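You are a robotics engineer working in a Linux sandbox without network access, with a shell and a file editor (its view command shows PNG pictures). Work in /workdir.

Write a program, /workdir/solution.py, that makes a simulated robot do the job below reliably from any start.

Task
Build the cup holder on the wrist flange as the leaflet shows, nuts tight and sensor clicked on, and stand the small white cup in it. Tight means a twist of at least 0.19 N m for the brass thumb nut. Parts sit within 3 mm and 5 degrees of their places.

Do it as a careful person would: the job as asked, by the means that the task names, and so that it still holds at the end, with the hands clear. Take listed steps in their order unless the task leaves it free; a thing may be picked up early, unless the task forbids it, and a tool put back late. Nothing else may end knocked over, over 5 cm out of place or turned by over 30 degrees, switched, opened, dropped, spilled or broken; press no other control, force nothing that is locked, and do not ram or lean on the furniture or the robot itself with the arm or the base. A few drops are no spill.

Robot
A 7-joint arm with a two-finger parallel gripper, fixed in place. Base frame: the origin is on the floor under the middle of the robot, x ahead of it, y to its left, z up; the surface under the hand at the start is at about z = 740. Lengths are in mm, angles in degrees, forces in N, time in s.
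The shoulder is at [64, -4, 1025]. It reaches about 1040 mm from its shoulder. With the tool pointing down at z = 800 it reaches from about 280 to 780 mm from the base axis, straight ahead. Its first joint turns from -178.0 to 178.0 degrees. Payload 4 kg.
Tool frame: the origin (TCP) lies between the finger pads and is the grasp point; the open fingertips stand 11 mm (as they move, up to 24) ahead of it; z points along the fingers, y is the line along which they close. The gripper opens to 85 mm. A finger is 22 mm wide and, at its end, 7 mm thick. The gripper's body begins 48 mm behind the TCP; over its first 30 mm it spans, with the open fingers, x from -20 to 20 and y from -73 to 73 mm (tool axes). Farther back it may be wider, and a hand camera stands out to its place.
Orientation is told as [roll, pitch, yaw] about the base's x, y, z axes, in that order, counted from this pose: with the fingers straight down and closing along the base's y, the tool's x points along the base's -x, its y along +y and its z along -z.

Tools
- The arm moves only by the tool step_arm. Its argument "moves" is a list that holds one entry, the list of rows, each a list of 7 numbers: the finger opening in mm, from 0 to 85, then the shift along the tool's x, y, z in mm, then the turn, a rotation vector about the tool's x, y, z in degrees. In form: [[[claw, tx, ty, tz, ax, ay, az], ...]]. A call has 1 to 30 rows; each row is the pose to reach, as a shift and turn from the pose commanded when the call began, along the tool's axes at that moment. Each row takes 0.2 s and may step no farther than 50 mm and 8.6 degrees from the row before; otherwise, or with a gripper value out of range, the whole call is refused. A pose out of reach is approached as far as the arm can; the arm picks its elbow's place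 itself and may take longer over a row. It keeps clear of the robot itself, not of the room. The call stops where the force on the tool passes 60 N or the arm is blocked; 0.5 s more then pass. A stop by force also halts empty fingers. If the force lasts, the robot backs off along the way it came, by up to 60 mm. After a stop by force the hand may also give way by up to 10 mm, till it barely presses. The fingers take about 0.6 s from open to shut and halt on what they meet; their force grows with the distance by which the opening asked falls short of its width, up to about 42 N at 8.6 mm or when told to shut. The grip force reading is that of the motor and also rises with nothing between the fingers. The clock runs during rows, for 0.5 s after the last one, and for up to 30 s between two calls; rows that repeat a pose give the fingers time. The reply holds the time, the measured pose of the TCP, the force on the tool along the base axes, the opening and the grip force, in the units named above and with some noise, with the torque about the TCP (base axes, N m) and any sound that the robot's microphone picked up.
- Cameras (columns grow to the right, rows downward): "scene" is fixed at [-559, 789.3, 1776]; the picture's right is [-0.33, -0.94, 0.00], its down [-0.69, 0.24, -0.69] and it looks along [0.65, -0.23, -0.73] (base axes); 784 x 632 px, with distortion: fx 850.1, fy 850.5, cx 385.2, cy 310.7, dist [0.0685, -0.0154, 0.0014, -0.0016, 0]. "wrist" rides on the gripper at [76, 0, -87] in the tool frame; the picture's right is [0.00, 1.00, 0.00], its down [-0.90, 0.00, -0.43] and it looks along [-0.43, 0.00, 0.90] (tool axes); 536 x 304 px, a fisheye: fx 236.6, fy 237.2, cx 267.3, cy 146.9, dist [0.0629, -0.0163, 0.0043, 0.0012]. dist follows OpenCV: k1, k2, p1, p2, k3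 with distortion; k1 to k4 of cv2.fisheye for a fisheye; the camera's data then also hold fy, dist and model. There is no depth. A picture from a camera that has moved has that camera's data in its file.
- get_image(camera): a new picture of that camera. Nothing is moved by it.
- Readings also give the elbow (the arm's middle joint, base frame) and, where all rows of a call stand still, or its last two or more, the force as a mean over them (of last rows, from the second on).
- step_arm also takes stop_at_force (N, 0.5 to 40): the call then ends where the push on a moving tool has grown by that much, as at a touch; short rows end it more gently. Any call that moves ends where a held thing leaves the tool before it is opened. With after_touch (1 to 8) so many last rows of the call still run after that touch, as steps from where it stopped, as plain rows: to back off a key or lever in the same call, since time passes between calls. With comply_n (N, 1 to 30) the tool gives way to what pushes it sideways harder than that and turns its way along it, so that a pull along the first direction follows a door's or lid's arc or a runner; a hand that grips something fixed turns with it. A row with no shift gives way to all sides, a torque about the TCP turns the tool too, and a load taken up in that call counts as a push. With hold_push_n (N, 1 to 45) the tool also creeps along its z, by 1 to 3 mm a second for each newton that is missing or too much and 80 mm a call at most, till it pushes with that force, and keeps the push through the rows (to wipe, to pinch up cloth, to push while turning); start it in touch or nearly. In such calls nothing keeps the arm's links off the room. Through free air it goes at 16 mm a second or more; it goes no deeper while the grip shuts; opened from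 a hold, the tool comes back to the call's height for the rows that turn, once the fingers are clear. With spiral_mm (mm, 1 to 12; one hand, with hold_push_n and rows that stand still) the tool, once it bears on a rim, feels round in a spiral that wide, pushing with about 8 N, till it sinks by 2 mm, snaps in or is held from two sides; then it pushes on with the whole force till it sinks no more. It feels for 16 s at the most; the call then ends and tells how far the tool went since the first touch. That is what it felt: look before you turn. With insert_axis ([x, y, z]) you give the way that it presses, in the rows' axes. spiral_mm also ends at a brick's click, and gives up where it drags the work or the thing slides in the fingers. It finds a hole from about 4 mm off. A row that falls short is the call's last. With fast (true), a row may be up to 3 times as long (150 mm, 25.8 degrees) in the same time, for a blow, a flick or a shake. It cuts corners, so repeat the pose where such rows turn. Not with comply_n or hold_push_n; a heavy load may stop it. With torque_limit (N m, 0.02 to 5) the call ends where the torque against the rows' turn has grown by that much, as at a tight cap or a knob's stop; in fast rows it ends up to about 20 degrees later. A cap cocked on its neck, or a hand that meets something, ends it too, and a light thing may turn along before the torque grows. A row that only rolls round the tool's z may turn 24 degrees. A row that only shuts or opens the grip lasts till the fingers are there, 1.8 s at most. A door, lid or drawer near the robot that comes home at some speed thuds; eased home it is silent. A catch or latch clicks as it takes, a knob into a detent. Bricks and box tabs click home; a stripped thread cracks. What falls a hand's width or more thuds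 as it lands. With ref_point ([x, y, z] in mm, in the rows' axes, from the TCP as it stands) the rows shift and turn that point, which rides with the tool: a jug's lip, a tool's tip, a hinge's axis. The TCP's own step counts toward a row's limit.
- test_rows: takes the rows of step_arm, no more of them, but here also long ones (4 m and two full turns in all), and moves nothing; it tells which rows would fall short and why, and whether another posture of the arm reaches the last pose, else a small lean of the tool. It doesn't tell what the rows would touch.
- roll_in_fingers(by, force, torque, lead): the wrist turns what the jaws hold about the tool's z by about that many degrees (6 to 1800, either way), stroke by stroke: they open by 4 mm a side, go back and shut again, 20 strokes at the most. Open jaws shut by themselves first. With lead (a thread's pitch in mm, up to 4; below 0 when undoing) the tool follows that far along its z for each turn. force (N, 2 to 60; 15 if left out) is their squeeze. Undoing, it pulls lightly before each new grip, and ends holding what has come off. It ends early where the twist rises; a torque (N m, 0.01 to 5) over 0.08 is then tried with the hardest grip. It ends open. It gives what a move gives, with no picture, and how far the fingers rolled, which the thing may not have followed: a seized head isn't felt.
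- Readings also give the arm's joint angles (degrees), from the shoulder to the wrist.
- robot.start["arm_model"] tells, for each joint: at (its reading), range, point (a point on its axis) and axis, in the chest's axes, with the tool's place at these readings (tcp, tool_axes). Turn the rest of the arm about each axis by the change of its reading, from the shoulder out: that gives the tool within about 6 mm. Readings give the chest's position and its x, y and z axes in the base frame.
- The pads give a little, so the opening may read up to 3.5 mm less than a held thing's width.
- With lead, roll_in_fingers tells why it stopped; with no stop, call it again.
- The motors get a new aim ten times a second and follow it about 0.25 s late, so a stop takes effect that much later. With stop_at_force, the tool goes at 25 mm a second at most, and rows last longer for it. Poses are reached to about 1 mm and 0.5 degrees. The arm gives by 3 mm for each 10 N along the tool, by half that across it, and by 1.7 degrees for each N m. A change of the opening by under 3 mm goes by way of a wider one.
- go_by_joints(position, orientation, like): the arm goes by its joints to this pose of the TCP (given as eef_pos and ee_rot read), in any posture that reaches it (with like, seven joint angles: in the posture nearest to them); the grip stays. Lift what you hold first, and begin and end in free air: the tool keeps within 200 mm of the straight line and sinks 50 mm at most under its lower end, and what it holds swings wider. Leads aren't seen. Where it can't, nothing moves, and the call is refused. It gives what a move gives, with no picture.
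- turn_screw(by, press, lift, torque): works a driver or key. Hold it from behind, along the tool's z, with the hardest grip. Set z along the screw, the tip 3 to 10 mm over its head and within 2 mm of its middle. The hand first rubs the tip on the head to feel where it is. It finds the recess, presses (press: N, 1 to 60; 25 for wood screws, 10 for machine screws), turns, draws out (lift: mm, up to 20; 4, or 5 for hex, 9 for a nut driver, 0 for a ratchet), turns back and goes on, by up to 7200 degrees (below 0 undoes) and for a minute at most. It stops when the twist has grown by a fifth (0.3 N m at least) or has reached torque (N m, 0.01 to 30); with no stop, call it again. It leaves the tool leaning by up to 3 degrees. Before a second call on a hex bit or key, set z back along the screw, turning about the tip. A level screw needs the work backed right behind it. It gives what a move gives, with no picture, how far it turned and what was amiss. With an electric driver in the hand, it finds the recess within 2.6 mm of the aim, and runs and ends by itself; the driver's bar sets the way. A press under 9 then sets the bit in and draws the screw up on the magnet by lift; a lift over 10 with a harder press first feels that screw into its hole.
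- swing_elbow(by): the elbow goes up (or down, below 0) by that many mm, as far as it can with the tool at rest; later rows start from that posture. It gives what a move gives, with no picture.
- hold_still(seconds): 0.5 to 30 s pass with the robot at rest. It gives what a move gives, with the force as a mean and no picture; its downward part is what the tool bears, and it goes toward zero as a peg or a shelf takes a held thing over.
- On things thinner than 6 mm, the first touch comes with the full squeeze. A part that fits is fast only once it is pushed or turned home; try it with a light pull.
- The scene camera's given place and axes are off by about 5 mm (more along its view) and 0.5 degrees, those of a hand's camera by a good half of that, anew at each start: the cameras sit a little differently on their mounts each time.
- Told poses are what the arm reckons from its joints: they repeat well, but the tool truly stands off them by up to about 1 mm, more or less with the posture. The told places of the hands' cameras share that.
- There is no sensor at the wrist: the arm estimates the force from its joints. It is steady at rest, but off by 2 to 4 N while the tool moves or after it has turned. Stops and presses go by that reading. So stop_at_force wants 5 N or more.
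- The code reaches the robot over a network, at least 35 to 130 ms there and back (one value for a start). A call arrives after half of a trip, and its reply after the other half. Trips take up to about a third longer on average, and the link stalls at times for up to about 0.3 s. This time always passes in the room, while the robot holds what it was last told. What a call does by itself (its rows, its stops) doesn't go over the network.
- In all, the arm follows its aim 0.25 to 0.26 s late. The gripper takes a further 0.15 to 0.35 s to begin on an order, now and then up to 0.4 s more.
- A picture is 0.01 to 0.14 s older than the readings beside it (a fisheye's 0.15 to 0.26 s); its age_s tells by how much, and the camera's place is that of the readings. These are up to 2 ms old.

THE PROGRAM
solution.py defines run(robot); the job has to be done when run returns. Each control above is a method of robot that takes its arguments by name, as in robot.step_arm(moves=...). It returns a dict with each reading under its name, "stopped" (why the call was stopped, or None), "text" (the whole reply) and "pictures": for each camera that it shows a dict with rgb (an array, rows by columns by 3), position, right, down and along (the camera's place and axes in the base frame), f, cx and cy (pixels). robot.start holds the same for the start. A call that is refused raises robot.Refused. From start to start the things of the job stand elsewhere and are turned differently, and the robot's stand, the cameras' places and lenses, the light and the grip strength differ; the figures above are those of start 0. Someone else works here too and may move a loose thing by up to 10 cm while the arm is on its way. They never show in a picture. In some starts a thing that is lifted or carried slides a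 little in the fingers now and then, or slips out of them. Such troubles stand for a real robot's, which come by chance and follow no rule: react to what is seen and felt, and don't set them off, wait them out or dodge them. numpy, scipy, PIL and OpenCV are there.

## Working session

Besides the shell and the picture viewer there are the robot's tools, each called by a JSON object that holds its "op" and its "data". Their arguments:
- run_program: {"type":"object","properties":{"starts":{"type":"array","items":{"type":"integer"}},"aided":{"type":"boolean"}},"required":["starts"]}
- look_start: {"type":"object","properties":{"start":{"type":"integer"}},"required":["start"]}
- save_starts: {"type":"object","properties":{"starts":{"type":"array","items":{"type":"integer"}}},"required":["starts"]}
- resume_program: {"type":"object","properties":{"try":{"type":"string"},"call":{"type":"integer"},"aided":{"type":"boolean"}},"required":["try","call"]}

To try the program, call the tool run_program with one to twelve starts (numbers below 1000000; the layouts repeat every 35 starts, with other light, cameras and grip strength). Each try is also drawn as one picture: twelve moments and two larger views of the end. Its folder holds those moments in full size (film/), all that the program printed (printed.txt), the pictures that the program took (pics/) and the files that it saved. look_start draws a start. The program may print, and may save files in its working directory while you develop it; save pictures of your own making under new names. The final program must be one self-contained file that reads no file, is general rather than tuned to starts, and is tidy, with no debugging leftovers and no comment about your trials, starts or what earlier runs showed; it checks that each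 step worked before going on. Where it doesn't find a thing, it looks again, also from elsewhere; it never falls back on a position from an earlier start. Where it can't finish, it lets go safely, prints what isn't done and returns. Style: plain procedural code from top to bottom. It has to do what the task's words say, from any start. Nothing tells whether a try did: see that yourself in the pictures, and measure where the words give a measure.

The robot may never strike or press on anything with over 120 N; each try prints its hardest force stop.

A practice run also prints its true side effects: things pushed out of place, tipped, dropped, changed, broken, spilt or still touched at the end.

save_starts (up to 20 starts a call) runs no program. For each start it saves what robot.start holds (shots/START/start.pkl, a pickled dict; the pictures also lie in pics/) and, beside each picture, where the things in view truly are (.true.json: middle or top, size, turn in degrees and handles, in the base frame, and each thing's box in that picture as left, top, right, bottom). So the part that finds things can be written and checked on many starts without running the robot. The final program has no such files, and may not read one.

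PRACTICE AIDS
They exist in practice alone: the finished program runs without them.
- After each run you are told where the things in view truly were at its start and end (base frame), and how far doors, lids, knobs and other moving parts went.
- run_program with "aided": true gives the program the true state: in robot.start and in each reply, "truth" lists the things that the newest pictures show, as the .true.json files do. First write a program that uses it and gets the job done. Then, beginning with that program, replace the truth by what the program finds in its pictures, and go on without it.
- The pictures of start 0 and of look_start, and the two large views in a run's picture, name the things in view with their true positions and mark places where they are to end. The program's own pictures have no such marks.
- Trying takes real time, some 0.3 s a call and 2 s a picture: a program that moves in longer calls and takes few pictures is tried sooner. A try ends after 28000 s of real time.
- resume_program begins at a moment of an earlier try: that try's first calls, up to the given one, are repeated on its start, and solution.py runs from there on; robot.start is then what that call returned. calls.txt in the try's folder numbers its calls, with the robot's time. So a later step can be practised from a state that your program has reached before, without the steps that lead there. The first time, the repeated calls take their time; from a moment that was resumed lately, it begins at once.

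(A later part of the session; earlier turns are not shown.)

```bash
cd /workdir && cat src/d_work.py; cat src/z_dev.py src/x_drop.py
```

```text
# ---------------------------------------------------------------- finding the things

LOOSE = ['arm', 'spacer', 'liner', 'cup', 'block', 'first nut', 'second nut', 'sensor', 'pin']
SURE = {'arm': 0.75, 'spacer': 0.68, 'liner': 0.5, 'cup': 0.8, 'block': 0.5, 'nut': 0.55, 'sensor': 0.45, 'pin': 0.45}


def screens():
    return ['stand', 'leaflet'] + mounted


def sweep():
    """Pictures of the whole work area from above."""
    views = []
    for offset in (-5, 10, 25, 40, -20, -35, -50):
        azimuth = bearing(state['centre']) + offset
        pose = np.r_[540 * heading(azimuth), TABLE + 320, 0, 12, azimuth - 90]
        try:
            travel(pose) if views or 'stand' in places else go_elbow_up(pose)
            views.append(look())
        except Trouble as trouble:
            print('Left out a view:', trouble)
    return views


def views_round(point, height, turns, offset=0):
    """Pictures from over the point, or from as near as the hand gets, with the hand at those turns."""
    (radius, azimuth), points, views = from_shoulder(point), obstacles(None), []
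    for yaw in azimuth + np.array(turns):
        for reach in np.arange(max(radius, 310), 280, -15):
            pose = upright(*(state['shoulder'][:2] + reach * heading(azimuth) - offset * heading(yaw)), height, yaw)
            if arm_strain(pose) < 45 and clearance(pose, 85, points) > 12:
                travel(pose)
                views.append(look())
                break
    if not views:
        raise Trouble('the hand finds no place to look from')
    return views


def survey():
    """Finds the stand, measures it and the camera's mount from all sides, and finds all the rest."""
    far = sweep()
    state['table colour'] = table_colour(far, state['centre'])
    facing = bearing(state['centre']) - 90 + np.arange(-72, 73, 4)
    stand, score = search(LOOKS['stand'], far, state['centre'], 320, yaws=facing)
    dev_log('stand', stand, score)  #DEV
    if score < 0.55:
        raise Trouble('the tool stand is not in sight')
    places['stand'] = stand
    places['leaflet'], _ = search(LOOKS['leaflet'], far, put(stand, [0, 180, 0]), 200,
                                  yaws=stand[5] + np.arange(-40, 41, 2))
    slack, mount_slack = (7, 7, 0, 0, 0, 7), (4, 4, 4, 0.55, 0.55, 0.55)
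    stand, mount, _ = fit(EDGES['stand'], far, stand, slack, reaches=(5, 4, 3, 2), mount_slack=mount_slack)
    dev_log('far fit', stand, mount)  #DEV
    state['mount'] = mount
    close = views_round(stand, TABLE + 200, (-60, -140, -220, -300))
    stand, mount, share = fit(EDGES['stand'], far + close, stand, slack, reaches=(6, 5, 4, 3, 2, 1.5, 1.5),
                              mount_slack=mount_slack)
    dev_log('near fit', stand, mount, share)  #DEV
    state['mount'], places['stand'] = mount, stand
    if share < 0.4:
        raise Trouble('the tool stand could not be measured')
    for name in LOOSE:
        places[name], score = search(LOOKS[kind_of(name)], far + close, stand, 520, screens(),
                                     list(map(solid, places)), YAWS.get(name, [0]))
        dev_log('found', name, places[name], score)  #DEV
    spread = put(inverse(stand), obstacles(None))[:, :2]
    state['table'] = spread.min(axis=0), spread.max(axis=0)


def measure(name, views, pose, **options):
    """Fits a thing at its known height and roll. Gives its pose and the share of its edges that agree."""
    kind, roll = kind_of(name), roll_of(name, pose)
    if not roll:
        return fit(EDGES[kind], views, pose, (5, 5, 0, 0, 0, 5 * (kind in YAWS)), **options)[::2]
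    slack = (5, 5, 0, 0, 0, 0) if roll == 180 else (5, 0, 5, 0, 12, 0)
    pose, _, share = fit(FALLEN_EDGES[kind], views, pose, slack, **{'reaches': (6, 4, 3, 2, 1.5, 1.5), **options})
    return resting(kind, pose, roll, pose[5]), share


def lamp_amiss(view, pose):
    """How plainly the sensor's green lamp is not at the end that the pose takes for its top (0 to 1)."""
    ray = view['position'] - middle('sensor', pose)
    facing = axes(pose)[:, 2] @ ray / np.linalg.norm(ray)
    pixels = project(view, put(pose, ring(1.5, 22 * (facing > 0), n=6)))
    green = sample(cues(view)['green'], pixels).mean()
    dev_log('   lamp', round(facing, 2), round(green, 2))  #DEV
    return ramp(facing * (1 - 2 * green), 0.2, 0.6) * sample(open_sight(view), pixels).min()


def best_rest(name, views, guesses):
    """Fits each guess as it is and turned end for end. Gives the pose that agrees best, and its share."""
    kind, rated = kind_of(name), []
    rolls = [roll_of(name, guess) for guess in guesses]
    twins = [rest_round(kind, middle(kind, guess), roll if roll % 180 else 180 - roll, guess[5] + 180)
             for guess, roll in zip(guesses, rolls) if roll or 180 in ROLLS.get(kind, [])]
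    for guess in guesses + twins:
        pose, share = measure(name, views, guess, screens=screens())
        merit = share + 0.06 * (axes(pose)[:, 2] @ axes(places[name])[:, 2] > 0.8)
        if kind == 'sensor':
            merit -= 0.5 * np.mean([lamp_amiss(view, pose) for view in views])
        dev_log('   rest', name, pose, 'share %.2f merit %.2f' % (share, merit))  #DEV
        rated.append((merit, pose, share))
    return max(rated, key=lambda entry: entry[0])[1:]


def likely_poses(name, views, centre, half, taken=()):
    """Where the thing shows best, standing and lying: each a score and a pose."""
    kind, centre = kind_of(name), upright(*centre[:2], TABLE)
    taken = [solid(other) for other in places if other != name] + list(taken)
    pose, score = search(LOOKS[kind], views, centre, half, screens(), taken, YAWS.get(kind, [0]))
    found = [(score / SURE[kind], pose)]
    if kind in ROLLS:
        pose, score = search(lying_look(kind), views, centre, half, screens(), taken, range(0, 360, 10))
        found.append((score / 0.55, resting(kind, pose, ROLLS[kind][1], pose[5])))
    dev_log('   likely', name, found)  #DEV
    return found


def spot(name, view, half, least_share=0.45):
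    """Follows a thing whose way of resting is known, and notes where it is."""
    guesses = [places[name]]
    if not roll_of(name):
        guesses = [pose for score, pose in likely_poses(name, [view], places[name], half)[:1] if score > 1]
    for guess in guesses:
        pose, share = measure(name, [view], guess, screens=screens())
        dev_log('spot', name, pose, round(share, 2), 'moved %.1f' % apart(pose, places[name]))  #DEV
        if share > least_share:
            places[name] = pose
            return True
    return False


def examine(name, point):
    """Looks closely from three sides whether the thing is at the point, and notes how it rests."""
    kind, views = kind_of(name), views_round(point, safe_height(), (-90, -180, -270), 30)
    guesses = [pose for score, pose in likely_poses(name, views, point, 50) if score > 0.8]
    if guesses and kind in ROLLS:
        last = guesses[-1]
        guesses += [rest_round(kind, middle(kind, last), ROLLS[kind][1], last[5] + turn) for turn in (45, 90, 135)]
    pose, share = best_rest(name, views, guesses) if guesses else (None, 0)
    dev_log('examined', name, pose, round(share, 2))  #DEV
    if share > 0.42:
        places[name] = pose
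        doubtful.discard(name)
    return share > 0.42


def seek(name):
    """Looks for a thing at its last known place, then round about, then over the whole table."""
    last, views, tried = places[name], [], []
    if examine(name, last):
        return
    for centre, half in ((last, 220), (places['stand'], 520)):
        views += views_round(centre, TABLE + 280, (-90, -180, -270)) + (sweep() if views else [])
        for some in [views] * 3 + [[view] for view in views]:
            score, guess = max(likely_poses(name, some, centre, half, tried), key=lambda entry: entry[0])
            if score > 1 and len(tried) < 10:
                if examine(name, guess):
                    return
                tried.append(put(guess, np.vstack([SOLIDS[kind_of(name)], ring(15, 0)])))
    raise Trouble('the %s is not in sight' % name)


# ---------------------------------------------------------------- handling the parts

# The width between the pads, the opening to go down with, the opening that holds, the fingertips'
# height on the upright part, and the heights between which its flanks take the pads.
GRIPS = {'pin': (12, 30, 0, 24, (12, 38)), 'spacer': (56, 72, 0, 3, (0, 12)), 'arm': (24, 42, 0, 3, (0, 12)),
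         'nut': (24, 40, 0, 5, (5, 14)), 'sensor': (16, 32, 0, 11, (6, 21)), 'liner': (60, 74, 0, 16, (15, 24)),
         'cup': (57, 74, 52, 39, (50, 56))}
TILTS = (0, 5, 10, 20, 30, 40, 50, 60, -5, -10, -20, -30)

# Each part's seat in the stand's axes (x towards the ring, y along the studs), and the height at which
# its underside meets the first hole, stud or peg on the way there.
SEATS = {'pin': (upright(0, 0, 68, -90), 80), 'spacer': (upright(0, 0, 80, -90), 116.5),
         'arm': (upright(0, 0, 92), 116.5), 'first nut': (upright(0, 30, 104, -90), 116.5),
         'second nut': (upright(0, -30, 104, -90), 116.5), 'sensor': (upright(44.5, 0, 104), 112),
         'liner': (upright(92, 0, 86), 100), 'cup': (upright(92, 0, 89.5), 110)}


def seat_of(name):
    return compose(places['stand'], SEATS[name][0])


def obstacles(but, things=None):
    things = places if things is None else things
    return np.vstack([put(pose, SOLIDS[kind_of(name)]) for name, pose in things.items() if name != but])


def clearance(pose, opening, points):
    """The least distance from the hand, on its way straight down, to the points and the table."""
    body = backed(pose, 150)
    points = points[np.hypot(*(points - body[:3])[:, :2].T) < 130 + 230 * np.sin(np.radians(abs(pose[4])))]
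    points = (points - np.arange(0, 160, 10)[:, None, None] * UP).reshape(-1, 3)
    local = (points[points[:, 2] > TABLE] - pose[:3]) @ axes(pose) @ DOWN
    local[:, 1] = abs(local[:, 1])
    local = local[(abs(local[:, 0] - 20) < 110) & (local[:, 1] < 100) & (local[:, 2] < 50)][:, None]
    boxes = np.vstack([finger_boxes(opening), HAND_BOXES])
    gaps = np.maximum(np.maximum(boxes[:, 0] - local, local - boxes[:, 1]), 0)
    corners = np.array([corner for box in HAND_BOXES for corner in itertools.product(*box.T)])
    return np.linalg.norm(gaps, axis=2).min(initial=put(pose, corners @ DOWN)[:, 2].min() - TABLE)


def off_table(tips):
    """The fingertips' pose, raised till their lower corners pass over the table."""
    return raised(tips, max(TABLE + 2 + 11 * np.sin(np.radians(abs(tips[4]))) - tips[2], 0))


def upright_grasps(name):
    """The ways to take an upright part. Each has a cost, the fingertips' pose, the width and the opening,
    the spin that brings a round part's axes into line with the hand, and the roll to set the part down
    at, which is None where it can be mounted from that grasp."""
    kind = kind_of(name)
    width, opening, _, height, _ = GRIPS[kind]
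    if kind == 'arm':
        holds = [(yaw / 18, (x, 0, yaw), width, opening, x == 44) for x in (44, 40, 49) for yaw in (0, 180)]
        holds += [(5, (0, y, yaw), 56, 72, False) for y in (-28, 28) for yaw in (90, 270)]
    elif kind == 'spacer':
        holds = [(abs(x) / 4, (x, 0, yaw), width, opening, x == 0) for x in (0, -20, 20) for yaw in (0, 180)]
        holds += [(20, (0, 0, yaw + skew), width, 85, False) for skew in (-22, 22) for yaw in (0, 180)]
    else:
        yaws = np.arange(0, 360, 15) + places['stand'][5] - places[name][5]
        holds = [(3 * abs(shift) + less, (*(shift * heading(yaw)), yaw), width, opening - less, shift == 0)
                 for yaw in yaws for less in (0, 7) for shift in ((0, -6, 6) if width < 30 else (0,))]
    for (cost, (x, y, yaw), width, opening, central), tilt in itertools.product(holds, TILTS):
        tips = np.r_[[x, y] - 4 * np.sin(np.radians(tilt)) * heading(yaw), height, 0, tilt, yaw]
        goal = None if central and tilt == 0 else 0
        yield cost + abs(tilt) + 60 * (goal == 0), off_table(compose(places[name], tips)), width, opening, yaw, goal


def fallen_grasps(name):
    """The ways to take a part that lies or is upside down; those that turn it up a stage cost less."""
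    kind, roll = kind_of(name), roll_of(name)
    width, opening, _, _, span = GRIPS[kind]
    flank, centre = line(span[0] * UP, span[1] * UP, 10), middle(kind, places[name])
    better = ROLLS[kind][ROLLS[kind].index(roll) - 1]
    for spin in range(0, 360, 20) if roll == 180 else (0, 180) if kind == 'pin' else [0]:
        part = rest_round(kind, centre, roll, places[name][5] + spin)
        for side, tilt, goal, less in itertools.product((-90, 90), TILTS, (better, roll), (0, 7)):
            tips = off_table(backed(np.r_[put(part, flank.mean(axis=0)), 0, tilt, part[5] + side], -8))
            turn = compose(resting(kind, part, goal, part[5]), inverse(part))
            after = compose(turn, tips)
            if abs(after[3]) < 1 and -46 < after[4] < 66:
                tips = compose(inverse(turn), off_table(after))
                on_pad = put(inverse(tips), put(part, flank))
                cover = np.mean((abs(on_pad[:, 0]) < 10) & (on_pad[:, 2] > 1))
                cost = 80 + abs(tilt) if goal == roll else max(-35 - after[4], 0)
                if cover > 0.2:
                    yield cost + less + 30 * (1 - cover), tips, width, opening - less, spin, goal
    if roll == 90:
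        length = PROFILES[kind][-1][1]
        for side, tilt in itertools.product((0, 180), TILTS):
            tips = np.r_[centre[:2], TABLE, 0, tilt, places[name][5] + side]
            yield 110 + abs(tilt), off_table(tips), length, length + 14, 0, roll


def plan_grasp(name, things=None, barred=()):
    """The handiest grasp that is in reach and keeps the hand clear of everything else, or None."""
    others, best, least = obstacles(name, things), None, np.inf
    ways = fallen_grasps(name) if roll_of(name) else upright_grasps(name)
    for cost, tips, width, opening, spin, goal in sorted(ways, key=lambda way: way[0]):
        if cost >= least:
            break
        pose = backed(tips, fingertip(width))
        cost += arm_strain(pose) + abs(wrap(pose[5] - state['aim'][5])) / 25
        if cost >= least or any(near(pose, bad, 15, 4) for bad in barred):
            continue
        room = clearance(pose, opening, others)
        room = min(room, clearance(pose, width, others)) if room > 1 else room
        cost += 2 * max(9 - room, 0) ** 2
        if room > 1 and cost < least and (opening == 85 or clearance(pose, opening, solid(name)) > 1.5):
            best, least = dict(pose=pose, width=width, opening=opening, spin=spin, goal=goal, cost=cost), cost
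    return best


def draw_out(name):
    """Hooks the shut fingers behind a part that cannot be gripped, and draws it to where it can."""
    was, points, others = places[name], solid(name), obstacles(name)
    centre = points.mean(axis=0)
    for turn, tilt, gap in itertools.product((0, -45, 45, -90, 90, -135, 135), TILTS[:8], (14, 22, 30)):
< truncated lines 282-347 >
... = look()
            for other in SEATS:
                if other != name and other not in mounted and apart(places[other], places[name]) < 200:
                    spot(other, high, 110, least_share=0.65)
            if not spot(name, high, 120):
                doubtful.add(name)
                continue
            better = plan_grasp(name, barred=barred)
            if not better or not near(over(better['pose']), hand(), 20, 20):
                continue
            grasp = better
            if not in_reach([over(grasp['pose']), grasp['pose']]):
                raise Trouble('the grasp is out of reach')
            if close_in(name, grasp, high):
                break
            doubtful.add(name)
        except Trouble as trouble:
            print('Trying another grasp:', trouble)
            dev_log('BARRED', trouble)  #DEV
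            barred.append(grasp['pose'])
    else:
        raise Trouble('the %s could not be taken' % name)
    roll, part = roll_of(name), places.pop(name)
    if kind in ROLLS:
        part = rest_round(kind, middle(kind, part), roll, part[5] + grasp['spin'])
    inside = compose(inverse(hand()), part)
    if grasp['goal'] is None:
        inside[[1, 5]] = 0, 180 * round(inside[5] / 180)
    state['held'] = dict(grasp, name=name, pose=inside, width=state['reading']['width'])
    dev_log('held', state['held'])  #DEV
    move(raised(state['aim'], 6), over(raised(state['aim'], 6)), pace=20)
    return grasp['goal'] is None


def let_go():
    """Opens the fingers and draws them off the part."""
    held, state['held'] = state['held'], None
    places[held['name']] = compose(hand(), held['pose'])
    grip(held['opening'])
    rise()


def room_round(name, pose):
    """The gap, seen from above, between the part at that pose and all else, the arm's seat included."""
    points = np.vstack([obstacles(name), put(seat_of('arm'), SOLIDS['arm'])])
    return cKDTree(points[:, :2]).query(put(pose, SOLIDS[kind_of(name)])[:, :2])[0].min()


def on_table(name, pose):
    """Whether the part at that pose is about within the span of table that the things were found on."""
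    local = put(inverse(places['stand']), put(pose, SOLIDS[kind_of(name)]))[:, :2]
    return np.all((local > state['table'][0] - 10) & (local < state['table'][1] + 10))


def free_spots(held):
    """Poses for the held part on the table, roomy and near ones first."""
    name, stand, (low, high) = held['name'], places['stand'], state['table']
    rest, rated = resting(kind_of(name), (0, 0), held['goal'] or 0, 0), []
    holder = compose(rest, inverse(held['pose']))
    for point in put(stand, slab(low[0], high[0], low[1], 120, 0, 25)):
        radius, azimuth = from_shoulder(point)
        if not (300 < radius < 660 and azimuth < 95 and apart(point, stand) > 130):
            continue
        for turn in (0, -45, 45, -90, 90):
            pose = rest + upright(*point[:2], 0, azimuth + 180 + turn - holder[5])
            strain = arm_strain(compose(pose, inverse(held['pose'])))
            room = room_round(name, pose) if strain < np.inf and on_table(name, pose) else 0
            if room > 15:
                rated.append((apart(pose, hand()) - 12 * min(room, 60) + 8 * max(radius - 600, 0) + 3 * strain, pose))
    return [pose for _, pose in sorted(rated, key=lambda entry: entry[0])]


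def gets_on(name, pose):
    """Whether the part, once it rests at that pose, can be taken so as to be mounted or turned up."""
    places[name] = pose
    grasp, roll = plan_grasp(name), roll_of(name)
    del places[name]
    return grasp and grasp['goal'] != roll and grasp['cost'] < 50


def put_down():
    """Sets the held part down on a free patch of the table, where the next grasp is easy."""
    held, points = state['held'], obstacles(None)
    spots = [(part, compose(part, inverse(held['pose']))) for part in free_spots(held)]
    spots = list(itertools.islice((spot for spot in spots if clearance(spot[1], held['opening'], points) > 8), 60))
    for part, pose in itertools.chain((spot for spot in spots if gets_on(held['name'], spot[0])), spots):
        dev_log('put down', part, pose)  #DEV
        if not any(near(pose, bad, 40, 20) for bad in held.setdefault('barred', [])):
            break
    else:
        raise Trouble('there is no free patch for the %s' % held['name'])
    held['barred'].append(pose)
    travel(over(pose))
    move(raised(pose, 20))
    feel(raised(pose, -4), pace=2)
    move(raised(state['aim'], 0.7))
    let_go()
    places[held['name']] = resting(kind_of(held['name']), places[held['name']], part[3], part[5])
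    if abs(pose[4]) > 25 or part[3]:
        doubtful.add(held['name'])


def clear_the_way():
    """Moves those parts away from the stand that would be hard to take once their turn has come."""
    waiting = [name for name in SEATS if name not in mounted]
    for name in waiting[:0:-1] * 2:
        if min(apart(places[name], places['stand']), apart(places[name], seat_of('cup'))) < 150:
            later = dict(places, **{other: seat_of(other) for other in waiting[:waiting.index(name)]})
            then, now = plan_grasp(name, later), plan_grasp(name)
            if now and (not then or then['cost'] > now['cost'] + 25):
                pick_up(name)
                put_down()


# ---------------------------------------------------------------- assembling

def gauge():
    """Looks how far the held part has slid down in the fingers. Gives the picture and the part's pose."""
    held, view = state['held'], look()
    kind, expected = kind_of(held['name']), compose(hand(), held['pose'])
    slack = (0.3 if kind in ('pin', 'nut', 'sensor') else 2, 0.3, 4, 0, 0, 0)
    part, _, share = fit(EDGES[kind], [view], expected, slack, reaches=(8, 6, 4, 3, 2, 1.5, 1.5))
    dev_log('in hand', compose(inverse(expected), part), round(share, 2))  #DEV
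    slid = expected[2] - part[2]
    if share < 0.3 or apart(part, expected) > 3 or not -3 < slid < GRIPS[kind][4][1] - GRIPS[kind][3] - 3:
        raise Trouble('the %s has shifted in the fingers' % held['name'])
    return view, part


def liner_miss(view, liner):
    """How far the ring is from under the held liner, both taken from one picture."""
    places['liner'] = liner
    hidden = ['liner', 'first nut', 'second nut', 'sensor']
    arm, _, share = fit(EDGES['arm'], [view], seat_of('arm'), (1, 1, 1, 0, 0, 1), hidden)
    del places['liner']
    miss = put(arm, [SEATS['liner'][0][0], 0, 0]) - liner[:3]
    dev_log('liner miss', miss, round(share, 2))  #DEV
    return upright(*np.clip(miss[:2], -2.5, 2.5) * (share > 0.4), 0)


def insert(name):
    """Lowers the held part onto its seat; a nut as far as the start of the thread."""
    kind, held = kind_of(name), state['held']
    seat, entry = raised(seat_of(name), 6 * (kind == 'nut')), TABLE + SEATS[name][1]
    if kind == 'spacer':
        held['pose'][5] = 0
    target = compose(seat, inverse(held['pose']))
    hover = raised(target, entry - seat[2] + 12)
    travel(over(hover))
    move(hover)
    view, part = gauge()
    if kind == 'liner':
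        target += liner_miss(view, part)
        move(raised(target, entry - seat[2] + 10))

    def is_home(part):
        """The part's height tells, by where the hand has stopped and else by a new look."""
        if kind == 'sensor':
            return 'snap' in heard
        height = hand()[2] - view['hand'][2] + part[2] - seat[2]
        dev_log('short', round(height, 1))  #DEV
        return height < (12 if kind == 'cup' else 2.5) or gauge()[1][2] < seat[2] + 2.5

    feel(raised(target, -3))
    heard = state['reading']['text']
    if is_home(part):
        return
    if kind not in ('liner', 'cup'):
        heard = press(25 if kind == 'sensor' else 12, spiral_mm=3)
        if is_home(part):
            return
    raise Trouble('the %s does not go onto its seat' % name)


def roll_on(by):
    """Rolls the nut on in the fingers. Gives True where it stopped against the twist that is asked."""
    reply = note(state['robot'].roll_in_fingers(by=by, lead=1, torque=1.6 * TIGHT))
    dev_log('rolled', reply['stopped'], dev_yaw())  #DEV
    why = reply['stopped'] or ''
    return 'torque asked' in why or any(float(twist) >= TIGHT for twist in re.findall(r'([\d.]+) N m', why))


def tighten(name):
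    """Runs the nut down its stud, gives it a turn with the hardest grip, and tries its twist again."""
    pose = backed(raised(seat_of(name), 5), fingertip(24))
    pose[5] = from_shoulder(pose)[1] + 240
    for by in (1800,) * 5 + (720,) * 4:
        if near(hand() * [1, 1, 1, 0, 0, 0], pose * [1, 1, 1, 0, 0, 0], 12, 1) and not roll_on(by):
            continue
        state['opening'] = 40
        travel(over(pose))
        move(raised(pose, 16))
        feel(pose)
        grip(0)
        follow(between(state['aim'], state['aim'] + upright(0, 0, 0, -60), 9))
        grip(34)
        if roll_on(360):
            return
    raise Trouble('the %s does not come tight' % name)


def on_seat(name, view):
    kind, seat = kind_of(name), seat_of(name)
    part, share = measure(name, [view], seat)
    score = search(LOOKS[kind], [view], seat, 6, yaws=[seat[5]])[1]
    dev_log('on seat', name, part - seat, round(share, 2), round(score, 2))  #DEV
    return share > 0.45 and score > SURE[kind] / 2 and near(part, seat, 3, 5)


def check_seat(name):
    """Looks whether the part is on its seat, if need be from two more sides."""
    return on_seat(name, look()) or any(on_seat(name, views_round(seat_of(name), safe_height() + 10, [turn])[0])
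                                        for turn in (-120, -240))


def install(name):
    """Mounts one part. After a trouble it goes on from wherever the part is then."""
    for _ in range(16):
        try:
            if state['held']:
                put_down()
            if name not in mounted:
                if name in ('pin', 'arm'):
                    clear_the_way()
                if not pick_up(name):
                    continue
                insert(name)
                opening, state['held'], places[name] = state['held']['opening'], None, seat_of(name)
                mounted.append(name)
                if kind_of(name) != 'nut':
                    grip(opening)
            if kind_of(name) == 'nut':
                tighten(name)
            rise()
            if check_seat(name):
                return
            mounted.remove(name)
            doubtful.add(name)
            raise Trouble('the %s is not on its seat' % name)
        except Trouble as trouble:
            print('Trying again:', trouble)
            dev_log('TROUBLE', trouble)  #DEV
    raise Trouble('the %s could not be mounted' % name)


def stand_down():
    """Leaves what the hand holds on a free patch, or else straight below, and draws the hand back."""
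    for step in (put_down, lambda: feel(raised(state['aim'], -200)), let_go):
        try:
            if state['held']:
                step()
        except Trouble as trouble:
            print('While letting go:', trouble)
    try:
        rise()
    except Trouble as trouble:
        print('While drawing back:', trouble)


def run(robot):
    places.clear()
    mounted.clear()
    doubtful.clear()
    scene, model = robot.start['pictures']['scene'], robot.start['arm_model']
    state.update(robot=robot, opening=85, held=None, mount=np.zeros(6),
                 shoulder=np.add(robot.start['chest position'], model['point'][1]),
                 centre=scene['position'] + scene['along'] * (TABLE - scene['position'][2]) / scene['along'][2])
    note(robot.start)
    try:
        survey()
        for name in SEATS:
            install(name)
        move(raised(state['aim'], 40))
        print('The cup holder is built and the cup stands in it.')
    except Trouble as trouble:
        print('Stopped:', trouble)
        stand_down()
        print('Not done:', ', '.join(name for name in SEATS if name not in mounted))


import pickle, time, sys, traceback
np.set_printoptions(precision=2, suppress=True, linewidth=250)
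DEV = dict(f=None, n=0, t0=time.time())
SKIP = ('time_s', 'eef_pos', 'ee_rot', 'wrist_force', 'wrist_torque', 'width', 'gripper_force', 'joint angles', 'elbow', 'chest position', 'chest axes', "joints allow a turn about the tool's z of", 'mean force')


def dev_log(*a):
    if DEV['f'] is None:
        DEV['f'] = open('out.txt', 'w')
    print('#', *a, file=DEV['f'], flush=True)


def dev_reply(r):
    who = [f.name for f in traceback.extract_stack()[:-2] if f.filename == traceback.extract_stack()[-1].filename][-3:]
    extra = [l for l in r['text'].split('\n') if l.split(':')[0] not in SKIP]
    dev_log('   ', '>'.join(who), r['time_s'], r['eef_pos'], r['ee_rot'], 'F', r['wrist_force'], 'Tz', r['wrist_torque'][2], 'w', r['width'], r['gripper_force'], 'j', [round(r['joint angles'][i]) for i in (2, 4, 5, 6)], extra or '', r.get('stopped') or '', dev_truth(r))


def dev_truth(r):
    held = state.get('held')
    if not held or not r.get('truth'):
        return ''
    key = {'spacer': 'plate'}.get(kind_of(held['name']), kind_of(held['name']))
    ts = [t for t in r['truth'] if t['name'].endswith(key)]
    if not ts:
        return ''
    t = min(ts, key=lambda t: np.linalg.norm(np.array(t['centre']) - hand()[:3]))
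    return 'HELD %s %s tilt %d' % (key, np.round(put(inverse(hand()), t['centre']), 1), t['tilt'])


def dev_picture(r):
    DEV['n'] += 1
    with open('views.pkl', 'ab') as f:
        pickle.dump(dict(n=DEV['n'], picture=r['pictures']['wrist'], hand=hand(), width=state['reading']['width'], truth=r.get('truth'), mount=state['mount'], held=state['held'], places=dict(places), mounted=list(mounted), colour=state.get('table colour')), f)
    dev_log('picture', DEV['n'], 'wall %d' % (time.time() - DEV['t0']))
    if r.get('truth'):
        dev_log('      truth', ' '.join('%s%s/%d/%d' % (t['name'].split()[-1], [round(c) for c in t['centre']], t['yaw'], t['tilt']) for t in r['truth'] if apart(t['centre'], hand()) < 130))


def dev_look():
    look()


def dev_yaw():
    return [(t['yaw'], t['centre'][2]) for t in state['reading'].get('truth') or [] if 'nut' in t['name'] and apart(t['centre'], hand()) < 10]


_insert, DROPPED = insert, set()


def insert(name):
    if name not in DROPPED and name in DROPS:
        DROPPED.add(name)
        rng = np.random.default_rng(int(places['stand'][0] * 1000) + len(DROPPED))
        path = route(over(compose(seat_of(name), inverse(state['held']['pose']))))[:20]
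        k = int(len(path) * rng.uniform(0.0, 0.6))
        rows = rows_for(path[:k + 5])
        for row in rows[0][k:]:
            row[0] = min(85, state['held']['opening'] + 5)
        state['opening'] = rows[0][-1][0]
        state['held'] = None
        note(state['robot'].step_arm(moves=rows))
        places[name] = upright(*hand()[:2], TABLE)
        doubtful.add(name)
        raise Trouble('TEST DROP of the %s' % name)
    _insert(name)


DROPS = ('pin', 'first nut', 'sensor', 'liner', 'cup')
```

```bash
cd /workdir && sed -n 276,352p src/d_work.py
```

```text
def draw_out(name):
    """Hooks the shut fingers behind a part that cannot be gripped, and draws it to where it can."""
    was, points, others = places[name], solid(name), obstacles(name)
    centre = points.mean(axis=0)
    for turn, tilt, gap in itertools.product((0, -45, 45, -90, 90, -135, 135), TILTS[:8], (14, 22, 30)):
        yaw = from_shoulder(centre)[1] + 180 + turn
        behind = centre[:2] + (((points - centre)[:, :2] @ heading(yaw)).min() - gap) * heading(yaw)
        start = backed(off_table(np.r_[behind, TABLE + 3, 0, tilt, yaw]), fingertip(0))
        step = upright(*(20 * heading(yaw)), 0)
        if (arm_strain(start) < np.inf and clearance(start, 0, points) > 2
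                and all(clearance(start + k * step, 0, others) > 4 for k in range(5))
                and all(room_round(name, was + k * step) > 5 for k in range(1, 5)) and on_table(name, was + 4 * step)):
            break
    else:
        raise Trouble('the hand cannot get at the %s' % name)
    dev_log('draw out', name, start)  #DEV
    rise()
    state['opening'] = 0
    travel(over(start))
    move(raised(start, points[:, 2].max() - TABLE + 10))
    doubtful.add(name)
    if not feel(start):
        feel(start + 4 * step, pace=5, force=15)
        places[name] = was + upright(*(hand() - start)[:2] - gap * heading(yaw), 0)
        move(state['aim'] - step / 4)


def close_in(name, grasp, high):
    """Comes down on the part, looks once more and shuts the fingers on it. Gives True where it is held."""
    kind, planned = kind_of(name), places[name]
    state['opening'] = grasp['opening']
    tips = backed(grasp['pose'], -fingertip(grasp['width']))
    move(over(grasp['pose']), raised(grasp['pose'], solid(name)[:, 2].max() - tips[2] + 16))
    low = look()
    seen, share = measure(name, [low], planned, screens=screens())
    dev_log('low', seen, share)  #DEV
    if share < 0.3 or apart(seen, planned) > 3:
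        return False
    places[name] = seen = best_rest(name, [high, low], [seen])[0]
    if not near(seen, planned, 4, 20):
        return False
    pose = compose(seen, compose(inverse(planned), grasp['pose']))
    feel(pose, pace=4)
    if not near(hand(), pose, 2.5, 3):
        return False
    held = abs(grip(GRIPS[kind][2]) - grasp['width'] + 1) < 3.5
    if held and kind in YAWS and grasp['goal'] is None:
        again, share = measure(name, [look()], seen, screens=screens())
        dev_log('gripped', again - seen, share)  #DEV
        held = share > 0.4 and near(again, seen, 4, 5)
    if not held:
        grip(grasp['opening'])
    return held


def pick_up(name):
    """Takes the part from the table. Gives True where it can be mounted from this grasp."""
    kind, barred = kind_of(name), []
    for _ in range(10):
        if name in doubtful:
            seek(name)
        grasp = plan_grasp(name, barred=barred)
        if not grasp:
            draw_out(name)
            continue
        dev_log('grasp', name, grasp)  #DEV
        rise()
        state['opening'] = grasp['opening']
        try:
            travel(over(grasp['pose']))
            high = look()
            for other in SEATS:
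                if other != name and other not in mounted and apart(places[other], places[name]) < 200:
                    spot(other, high, 110, least_share=0.65)
            if not spot(name, high, 120):
                doubtful.add(name)
```

```bash
cd /workdir && grep -n "TROUBLE\|BARRED\|in hand\|short\|liner miss\|examined\|put down" runs/020_start2/out.txt | cut -c1-220 | head -120; cat summ.py
```

```text
82:# put down [517.47 202.55 740.     0.     0.   204.17] [ 517.17  202.3   798.7    -0.1     0.1  -155.83]
111:# TROUBLE TEST DROP of the pin
133:# examined pin [458.61 318.15 746.    90.     0.    18.81] 0.3
134:# test would fall short: row 9 (row 9: joint 6, 7 at its end (1 is at the shoulder); short by 3.0 mm and 37.0 degrees; another posture of the arm reaches the last pose)
172:# examined pin [455.05 222.8  746.    90.     0.   -97.5 ] 0.62
208:# put down [399.94 187.86 746.    90.     0.   164.32] [ 406.14  212.39  766.2    -1.4    -0.1  -105.77]
236:# examined pin [400.89 185.62 746.    90.     0.   164.61] 0.67
259:# put down [399.33 221.53 740.     0.     0.    33.29] [386.51 240.51 773.29  -0.    59.9  123.38]
268:# test would fall short: row 11, 12 (row 11: joint 6, 7 at its end (1 is at the shoulder); short by 1.0 mm and 42.0 degrees; another posture of the arm reaches the last pose)
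291:# examined pin [398.92 221.78 740.     0.    -0.     0.  ] 0.85
320:# in hand [ 0.05 -0.04  0.14 -0.   -0.    0.  ] 0.65
322:# short 0.3
356:# in hand [ 0.01  0.11  0.35  0.   -0.   -0.  ] 0.73
359:# short 0.3
392:# in hand [ 0.16 -0.27  0.23  0.    0.    0.  ] 0.9
394:# short -0.2
423:# TROUBLE TEST DROP of the first nut
437:# examined first nut None 0
452:# test would fall short: row 9 (row 9: joint 7 at its end (1 is at the shoulder); short by 2.0 mm and 82.0 degrees; another posture of the arm reaches the last pose)
478:# examined first nut [ 473.04  594.66  752.25   90.      0.   -121.43] 0.76
496:# put down [275.76 543.51 752.25  90.     0.   248.09] [ 267.65  542.25  767.5    -0.1     9.9  -111.8 ]
526:# examined first nut [ 275.41  541.18  752.25   90.      0.   -111.17] 0.82
528:# test would fall short: row 9, 10 (row 9: joint 7 at its end (1 is at the shoulder); short by 0.0 mm and 53.0 degrees; another posture of the arm reaches the last pose)
549:# put down [258.62 560.65 740.     0.     0.    69.92] [243.64 566.72 763.56   0.47  60.1  160.33]
558:# test would fall short: row 11, 12 (row 11: joint 6 at its end (1 is at the shoulder); short by 2.0 mm and 142.0 degrees; another posture of the arm reaches the last pose)
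584:# examined first nut [258.43 560.68 740.     0.    -0.     0.  ] 0.99
609:# in hand [-0.05  0.23  0.6  -0.   -0.    0.  ] 0.88
611:# short 0.8
659:# in hand [-0.06 -0.08  0.67 -0.    0.    0.  ] 0.95
661:# short 0.7
709:# TROUBLE TEST DROP of the sensor
763:# examined sensor [373.63 327.01 761.5  180.     0.   180.  ] 0.69
788:# put down [364.46 289.48 748.    90.     0.    43.66] [359.36 295.26 763.34   0.    60.   133.66]
849:# examined sensor [362.76 289.21 748.    90.     0.    44.54] 0.72
925:# examined sensor [ 377.8   273.77  748.     90.      0.   -135.86] 0.72
927:# test would fall short: row 9, 10 (row 9: joint 6, 7 at its end (1 is at the shoulder); short by 3.0 mm and 26.0 degrees; another posture of the arm reaches the last pose)
951:# put down [364.46 289.48 740.     0.     0.    43.38] [350.53 304.53 764.     0.62  60.2  133.66]
952:# test would fall short: row 10, 11, 12, 13 (row 10: joint 6, 7 at its end (1 is at the shoulder); short by 2.0 mm and 18.0 degrees; another posture of the arm reaches the last pose)
961:# test would fall short: row 11, 12 (row 11: joint 6, 7 at its end (1 is at the shoulder); short by 1.0 mm and 46.0 degrees; another posture of the arm reaches the last pose)
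1017:# examined sensor [364.12 289.19 761.5  180.     0.   180.  ] 0.74
1087:# examined sensor [364.11 289.49 761.5  180.     0.   180.  ] 0.75
1157:# examined sensor [364.11 289.38 761.5  180.     0.   180.  ] 0.71
1227:# examined sensor [363.95 289.42 761.5  180.     0.   180.  ] 0.71
1297:# examined sensor [363.97 289.5  761.5  180.     0.   180.  ] 0.68
1373:# examined sensor [364.17 289.36 761.5  180.     0.   180.  ] 0.71
1443:# examined sensor [363.95 289.27 761.5  180.     0.   180.  ] 0.73
1513:# examined sensor [364.06 289.49 761.5  180.     0.   180.  ] 0.7
1589:# examined sensor [364.12 289.5  761.5  180.     0.   180.  ] 0.76
1614:# put down [381.59 272.34 748.    90.     0.    40.58] [377.25 277.44 764.07   0.    60.   130.4 ]
1677:# examined sensor [384.43 274.35 748.    90.     0.    41.52] 0.69
1751:# examined sensor [ 398.66  258.38  748.     90.      0.   -137.77] 0.75
1753:# test would fall short: row 9, 10, 11 (row 9: joint 6, 7 at its end (1 is at the shoulder); short by 1.0 mm and 25.0 degrees; another posture of the arm reaches the last pose)
1778:# put down [381.59 272.34 740.     0.     0.    40.11] [368.59 288.19 763.59   0.24  60.1  130.4 ]
1779:# test would fall short: row 10, 11, 12, 13 (row 10: joint 6, 7 at its end (1 is at the shoulder); short by 2.0 mm and 18.0 degrees; another posture of the arm reaches the last pose)
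1788:# test would fall short: row 11, 12 (row 11: joint 6, 7 at its end (1 is at the shoulder); short by 1.0 mm and 46.0 degrees; another posture of the arm reaches the last pose)
1844:# examined sensor [380.75 272.28 761.5  180.     0.   180.  ] 0.69
1912:# examined sensor [380.84 272.48 761.5  180.     0.   180.  ] 0.69
1980:# examined sensor [380.59 272.33 761.5  180.     0.   180.  ] 0.69
2054:# examined sensor [380.9  272.41 761.5  180.     0.   180.  ] 0.71
2122:# examined sensor [380.68 272.32 761.5  180.     0.   180.  ] 0.69
2196:# examined sensor [380.69 272.3  761.5  180.     0.   180.  ] 0.69
2219:# put down [381.59 272.34 748.    90.     0.    40.58] [376.88 277.26 763.67  -0.2   59.9  130.4 ]
2282:# examined sensor [381.63 271.06 748.    90.     0.    42.68] 0.65
2356:# examined sensor [ 395.68  255.2   748.     90.      0.   -138.69] 0.73
2359:# test would fall short: row 9, 10 (row 9: joint 6, 7 at its end (1 is at the shoulder); short by 2.0 mm and 26.0 degrees; another posture of the arm reaches the last pose)
2384:# put down [381.59 272.34 740.     0.     0.    40.08] [368.2  288.39 764.05   0.38  60.   130.4 ]
2392:# test would fall short: row 11, 12 (row 11: joint 6, 7 at its end (1 is at the shoulder); short by 1.0 mm and 46.0 degrees; another posture of the arm reaches the last pose)
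2448:# examined sensor [381.51 272.24 761.5  180.     0.   180.  ] 0.7
2471:# put down [381.59 272.34 748.    90.     0.    40.58] [376.81 277.85 763.87  -0.2   59.9  130.4 ]
2534:# examined sensor [384.46 275.32 748.    90.     0.    41.78] 0.73
2608:# examined sensor [ 398.74  259.21  748.     90.      0.   -138.01] 0.69
2610:# test would fall short: row 9, 10, 11 (row 9: joint 6, 7 at its end (1 is at the shoulder); short by 1.0 mm and 25.0 degrees; another posture of the arm reaches the last pose)
2635:# put down [381.59 272.34 740.     0.     0.    40.14] [368.56 288.56 763.86   0.41  59.8  130.4 ]
2636:# test would fall short: row 10, 11, 12, 13 (row 10: joint 6, 7 at its end (1 is at the shoulder); short by 2.0 mm and 19.0 degrees; another posture of the arm reaches the last pose)
2645:# test would fall short: row 11, 12 (row 11: joint 6, 7 at its end (1 is at the shoulder); short by 1.0 mm and 46.0 degrees; another posture of the arm reaches the last pose)
2701:# examined sensor [380.6 272.8 761.5 180.    0.  180. ] 0.7
2775:# examined sensor [380.74 272.7  761.5  180.     0.   180.  ] 0.67
2843:# examined sensor [380.68 272.49 761.5  180.     0.   180.  ] 0.66
2911:# examined sensor [380.58 272.79 761.5  180.     0.   180.  ] 0.7
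2979:# examined sensor [380.52 272.77 761.5  180.     0.   180.  ] 0.71
3047:# examined sensor [380.58 272.68 761.5  180.     0.   180.  ] 0.67
3115:# examined sensor [380.54 272.7  761.5  180.     0.   180.  ] 0.69
3183:# examined sensor [380.72 272.71 761.5  180.     0.   180.  ] 0.7
3251:# examined sensor [380.86 272.7  761.5  180.     0.   180.  ] 0.72
3325:# examined sensor [380.64 272.92 761.5  180.     0.   180.  ] 0.72
3338:# TROUBLE the sensor could not be taken
3394:# examined sensor [380.66 272.8  761.5  180.     0.   180.  ] 0.71
3468:# examined sensor [380.73 272.8  761.5  180.     0.   180.  ] 0.72
3542:# examined sensor [380.57 272.46 761.5  180.     0.   180.  ] 0.68
3610:# examined sensor [380.73 272.78 761.5  180.     0.   180.  ] 0.73
3678:# examined sensor [380.68 272.7  761.5  180.     0.   180.  ] 0.71
3701:# put down [381.59 272.34 748.    90.     0.    40.75] [377.12 277.72 763.74  -0.3   59.9  130.4 ]
3709:# test would fall short: row 11, 12 (row 11: joint 6, 7 at its end (1 is at the shoulder); short by 2.0 mm and 46.0 degrees; another posture of the arm reaches the last pose)
3765:# examined sensor [387.22 277.42 748.    90.     0.    41.62] 0.72
3839:# examined sensor [ 401.73  261.27  748.     90.      0.   -137.86] 0.67
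3841:# test would fall short: row 9, 10, 11 (row 9: joint 6, 7 at its end (1 is at the shoulder); short by 1.0 mm and 26.0 degrees; another posture of the arm reaches the last pose)
3866:# put down [381.59 272.34 740.     0.     0.    40.1 ] [368.84 288.27 763.88   0.25  60.1  130.4 ]
3875:# test would fall short: row 11, 12 (row 11: joint 6, 7 at its end (1 is at the shoulder); short by 3.0 mm and 45.0 degrees; another posture of the arm reaches the last pose)
3931:# examined sensor [381.79 272.04 761.5  180.     0.   180.  ] 0.7
4005:# examined sensor [381.59 272.13 740.     0.    -0.     0.  ] 0.8
4035:# in hand [-0.05  0.03  0.96 -0.    0.   -0.  ] 0.75
4062:# TROUBLE TEST DROP of the liner
4084:# examined liner [ 273.42  409.63  766.24   78.      0.   -118.31] 0.24
4085:# test would fall short: row 9 (row 9: joint 6, 7 at its end (1 is at the shoulder); short by 2.0 mm and 42.0 degrees; another posture of the arm reaches the last pose)
4101:# test would fall short: row 9 (row 9: joint 6, 7 at its end (1 is at the shoulder); short by 3.0 mm and 34.0 degrees; another posture of the arm reaches the last pose)
4127:# examined liner [244.7  415.41 740.     0.    -0.     0.  ] 0.98
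4151:# in hand [ 0.17 -0.04  0.6  -0.   -0.   -0.  ] 0.91
4152:# liner miss [ -0.25   1.47 -20.07] 0.92
4155:# short 14.5
4159:# in hand [ 0.2  -0.23  0.4  -0.   -0.   -0.  ] 0.93
4160:# TROUBLE the liner does not go onto its seat
4161:# put down [415.26 271.72 740.     0.     0.   217.58] [ 415.    271.45  775.2    -0.1    -0.1  -142.42]
4194:# in hand [ 0.13 -0.06  0.51 -0.   -0.    0.  ] 0.9
4195:# liner miss [ -0.26   0.64 -20.35] 0.9
4198:# short 0.8
4223:# TROUBLE TEST DROP of the cup
4246:# examined cup [511.88 239.09 740.     0.    -0.     0.  ] 0.88
4270:# in hand [ 3.73  0.07 -1.16 -0.   -0.    0.  ] 0.45
4271:# TROUBLE the cup has shifted in the fingers
4272:# put down [499.12 287.02 740.     0.     0.   213.35] [ 498.86  286.73  798.7    -0.1    -0.2  -146.65]
import sys,re,glob
for d in sorted(glob.glob('runs/%s*'%sys.argv[1])):
    print('==',d); line=''; held=[]
    def flush():
        global line,held
        if line:
            h=[]
            for x in held:
                if not h or max(abs(a-b) for a,b in zip(x,h[-1]))>2.2: h.append(x)
            print(line,'|',' -> '.join('(%.0f,%.0f,%.0f t%d)'%tuple(x) for x in h) if len(h)>1 else '')
        line='';held=[]
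    num=lambda s:[float(x) for x in re.findall(r'-?\d+\.?\d*',s)]
    for l in open(d+'/out.txt'):
        if l.startswith('# held'): flush(); line=l.split("'")[3].split()[-1][:4].ljust(4)+' w'+l.split("'width': ")[1].split(',')[0]
        elif l.startswith('# in hand free'): v=num(l); line+=' free x%.1f z%.1f p%.0f %.2f'%(v[0],v[2],v[4],v[6])
        elif l.startswith('# in hand'): v=num(l); line+=' ih %.1f %.1f %.2f'%(v[0],v[1],v[6])
        elif l.startswith('# short'): v=num(l); line+=' %s %.1f'%('SPIRAL' if 'spiral' in l else 'short',v[2])
        elif l.startswith('# on seat'): v=num(l); line+=' seat %.1f %.1f y%.1f %.2f %.2f'%(v[0],v[1],v[5],v[6],v[7])
        elif l.startswith('# twists'): v=num(l.split(']')[0]); line+=' tw n%d m%.2f %s'%(len(v),sum(v[-6:])/6,l.split('] ')[1].strip())
        elif l.startswith('# rolled') and 'None' not in l: line+=' roll'+l[l.index('['):].strip()+('' if 'rose to the torque asked' in l else l[8:60])
        elif l.startswith('# put down'): line+=' PUT'
        elif l.startswith('# TROUBLE'): line+=' !!'+l[10:-1]
        if 'HELD' in l: held.append(num(l.split('HELD')[1]))
    flush()
```

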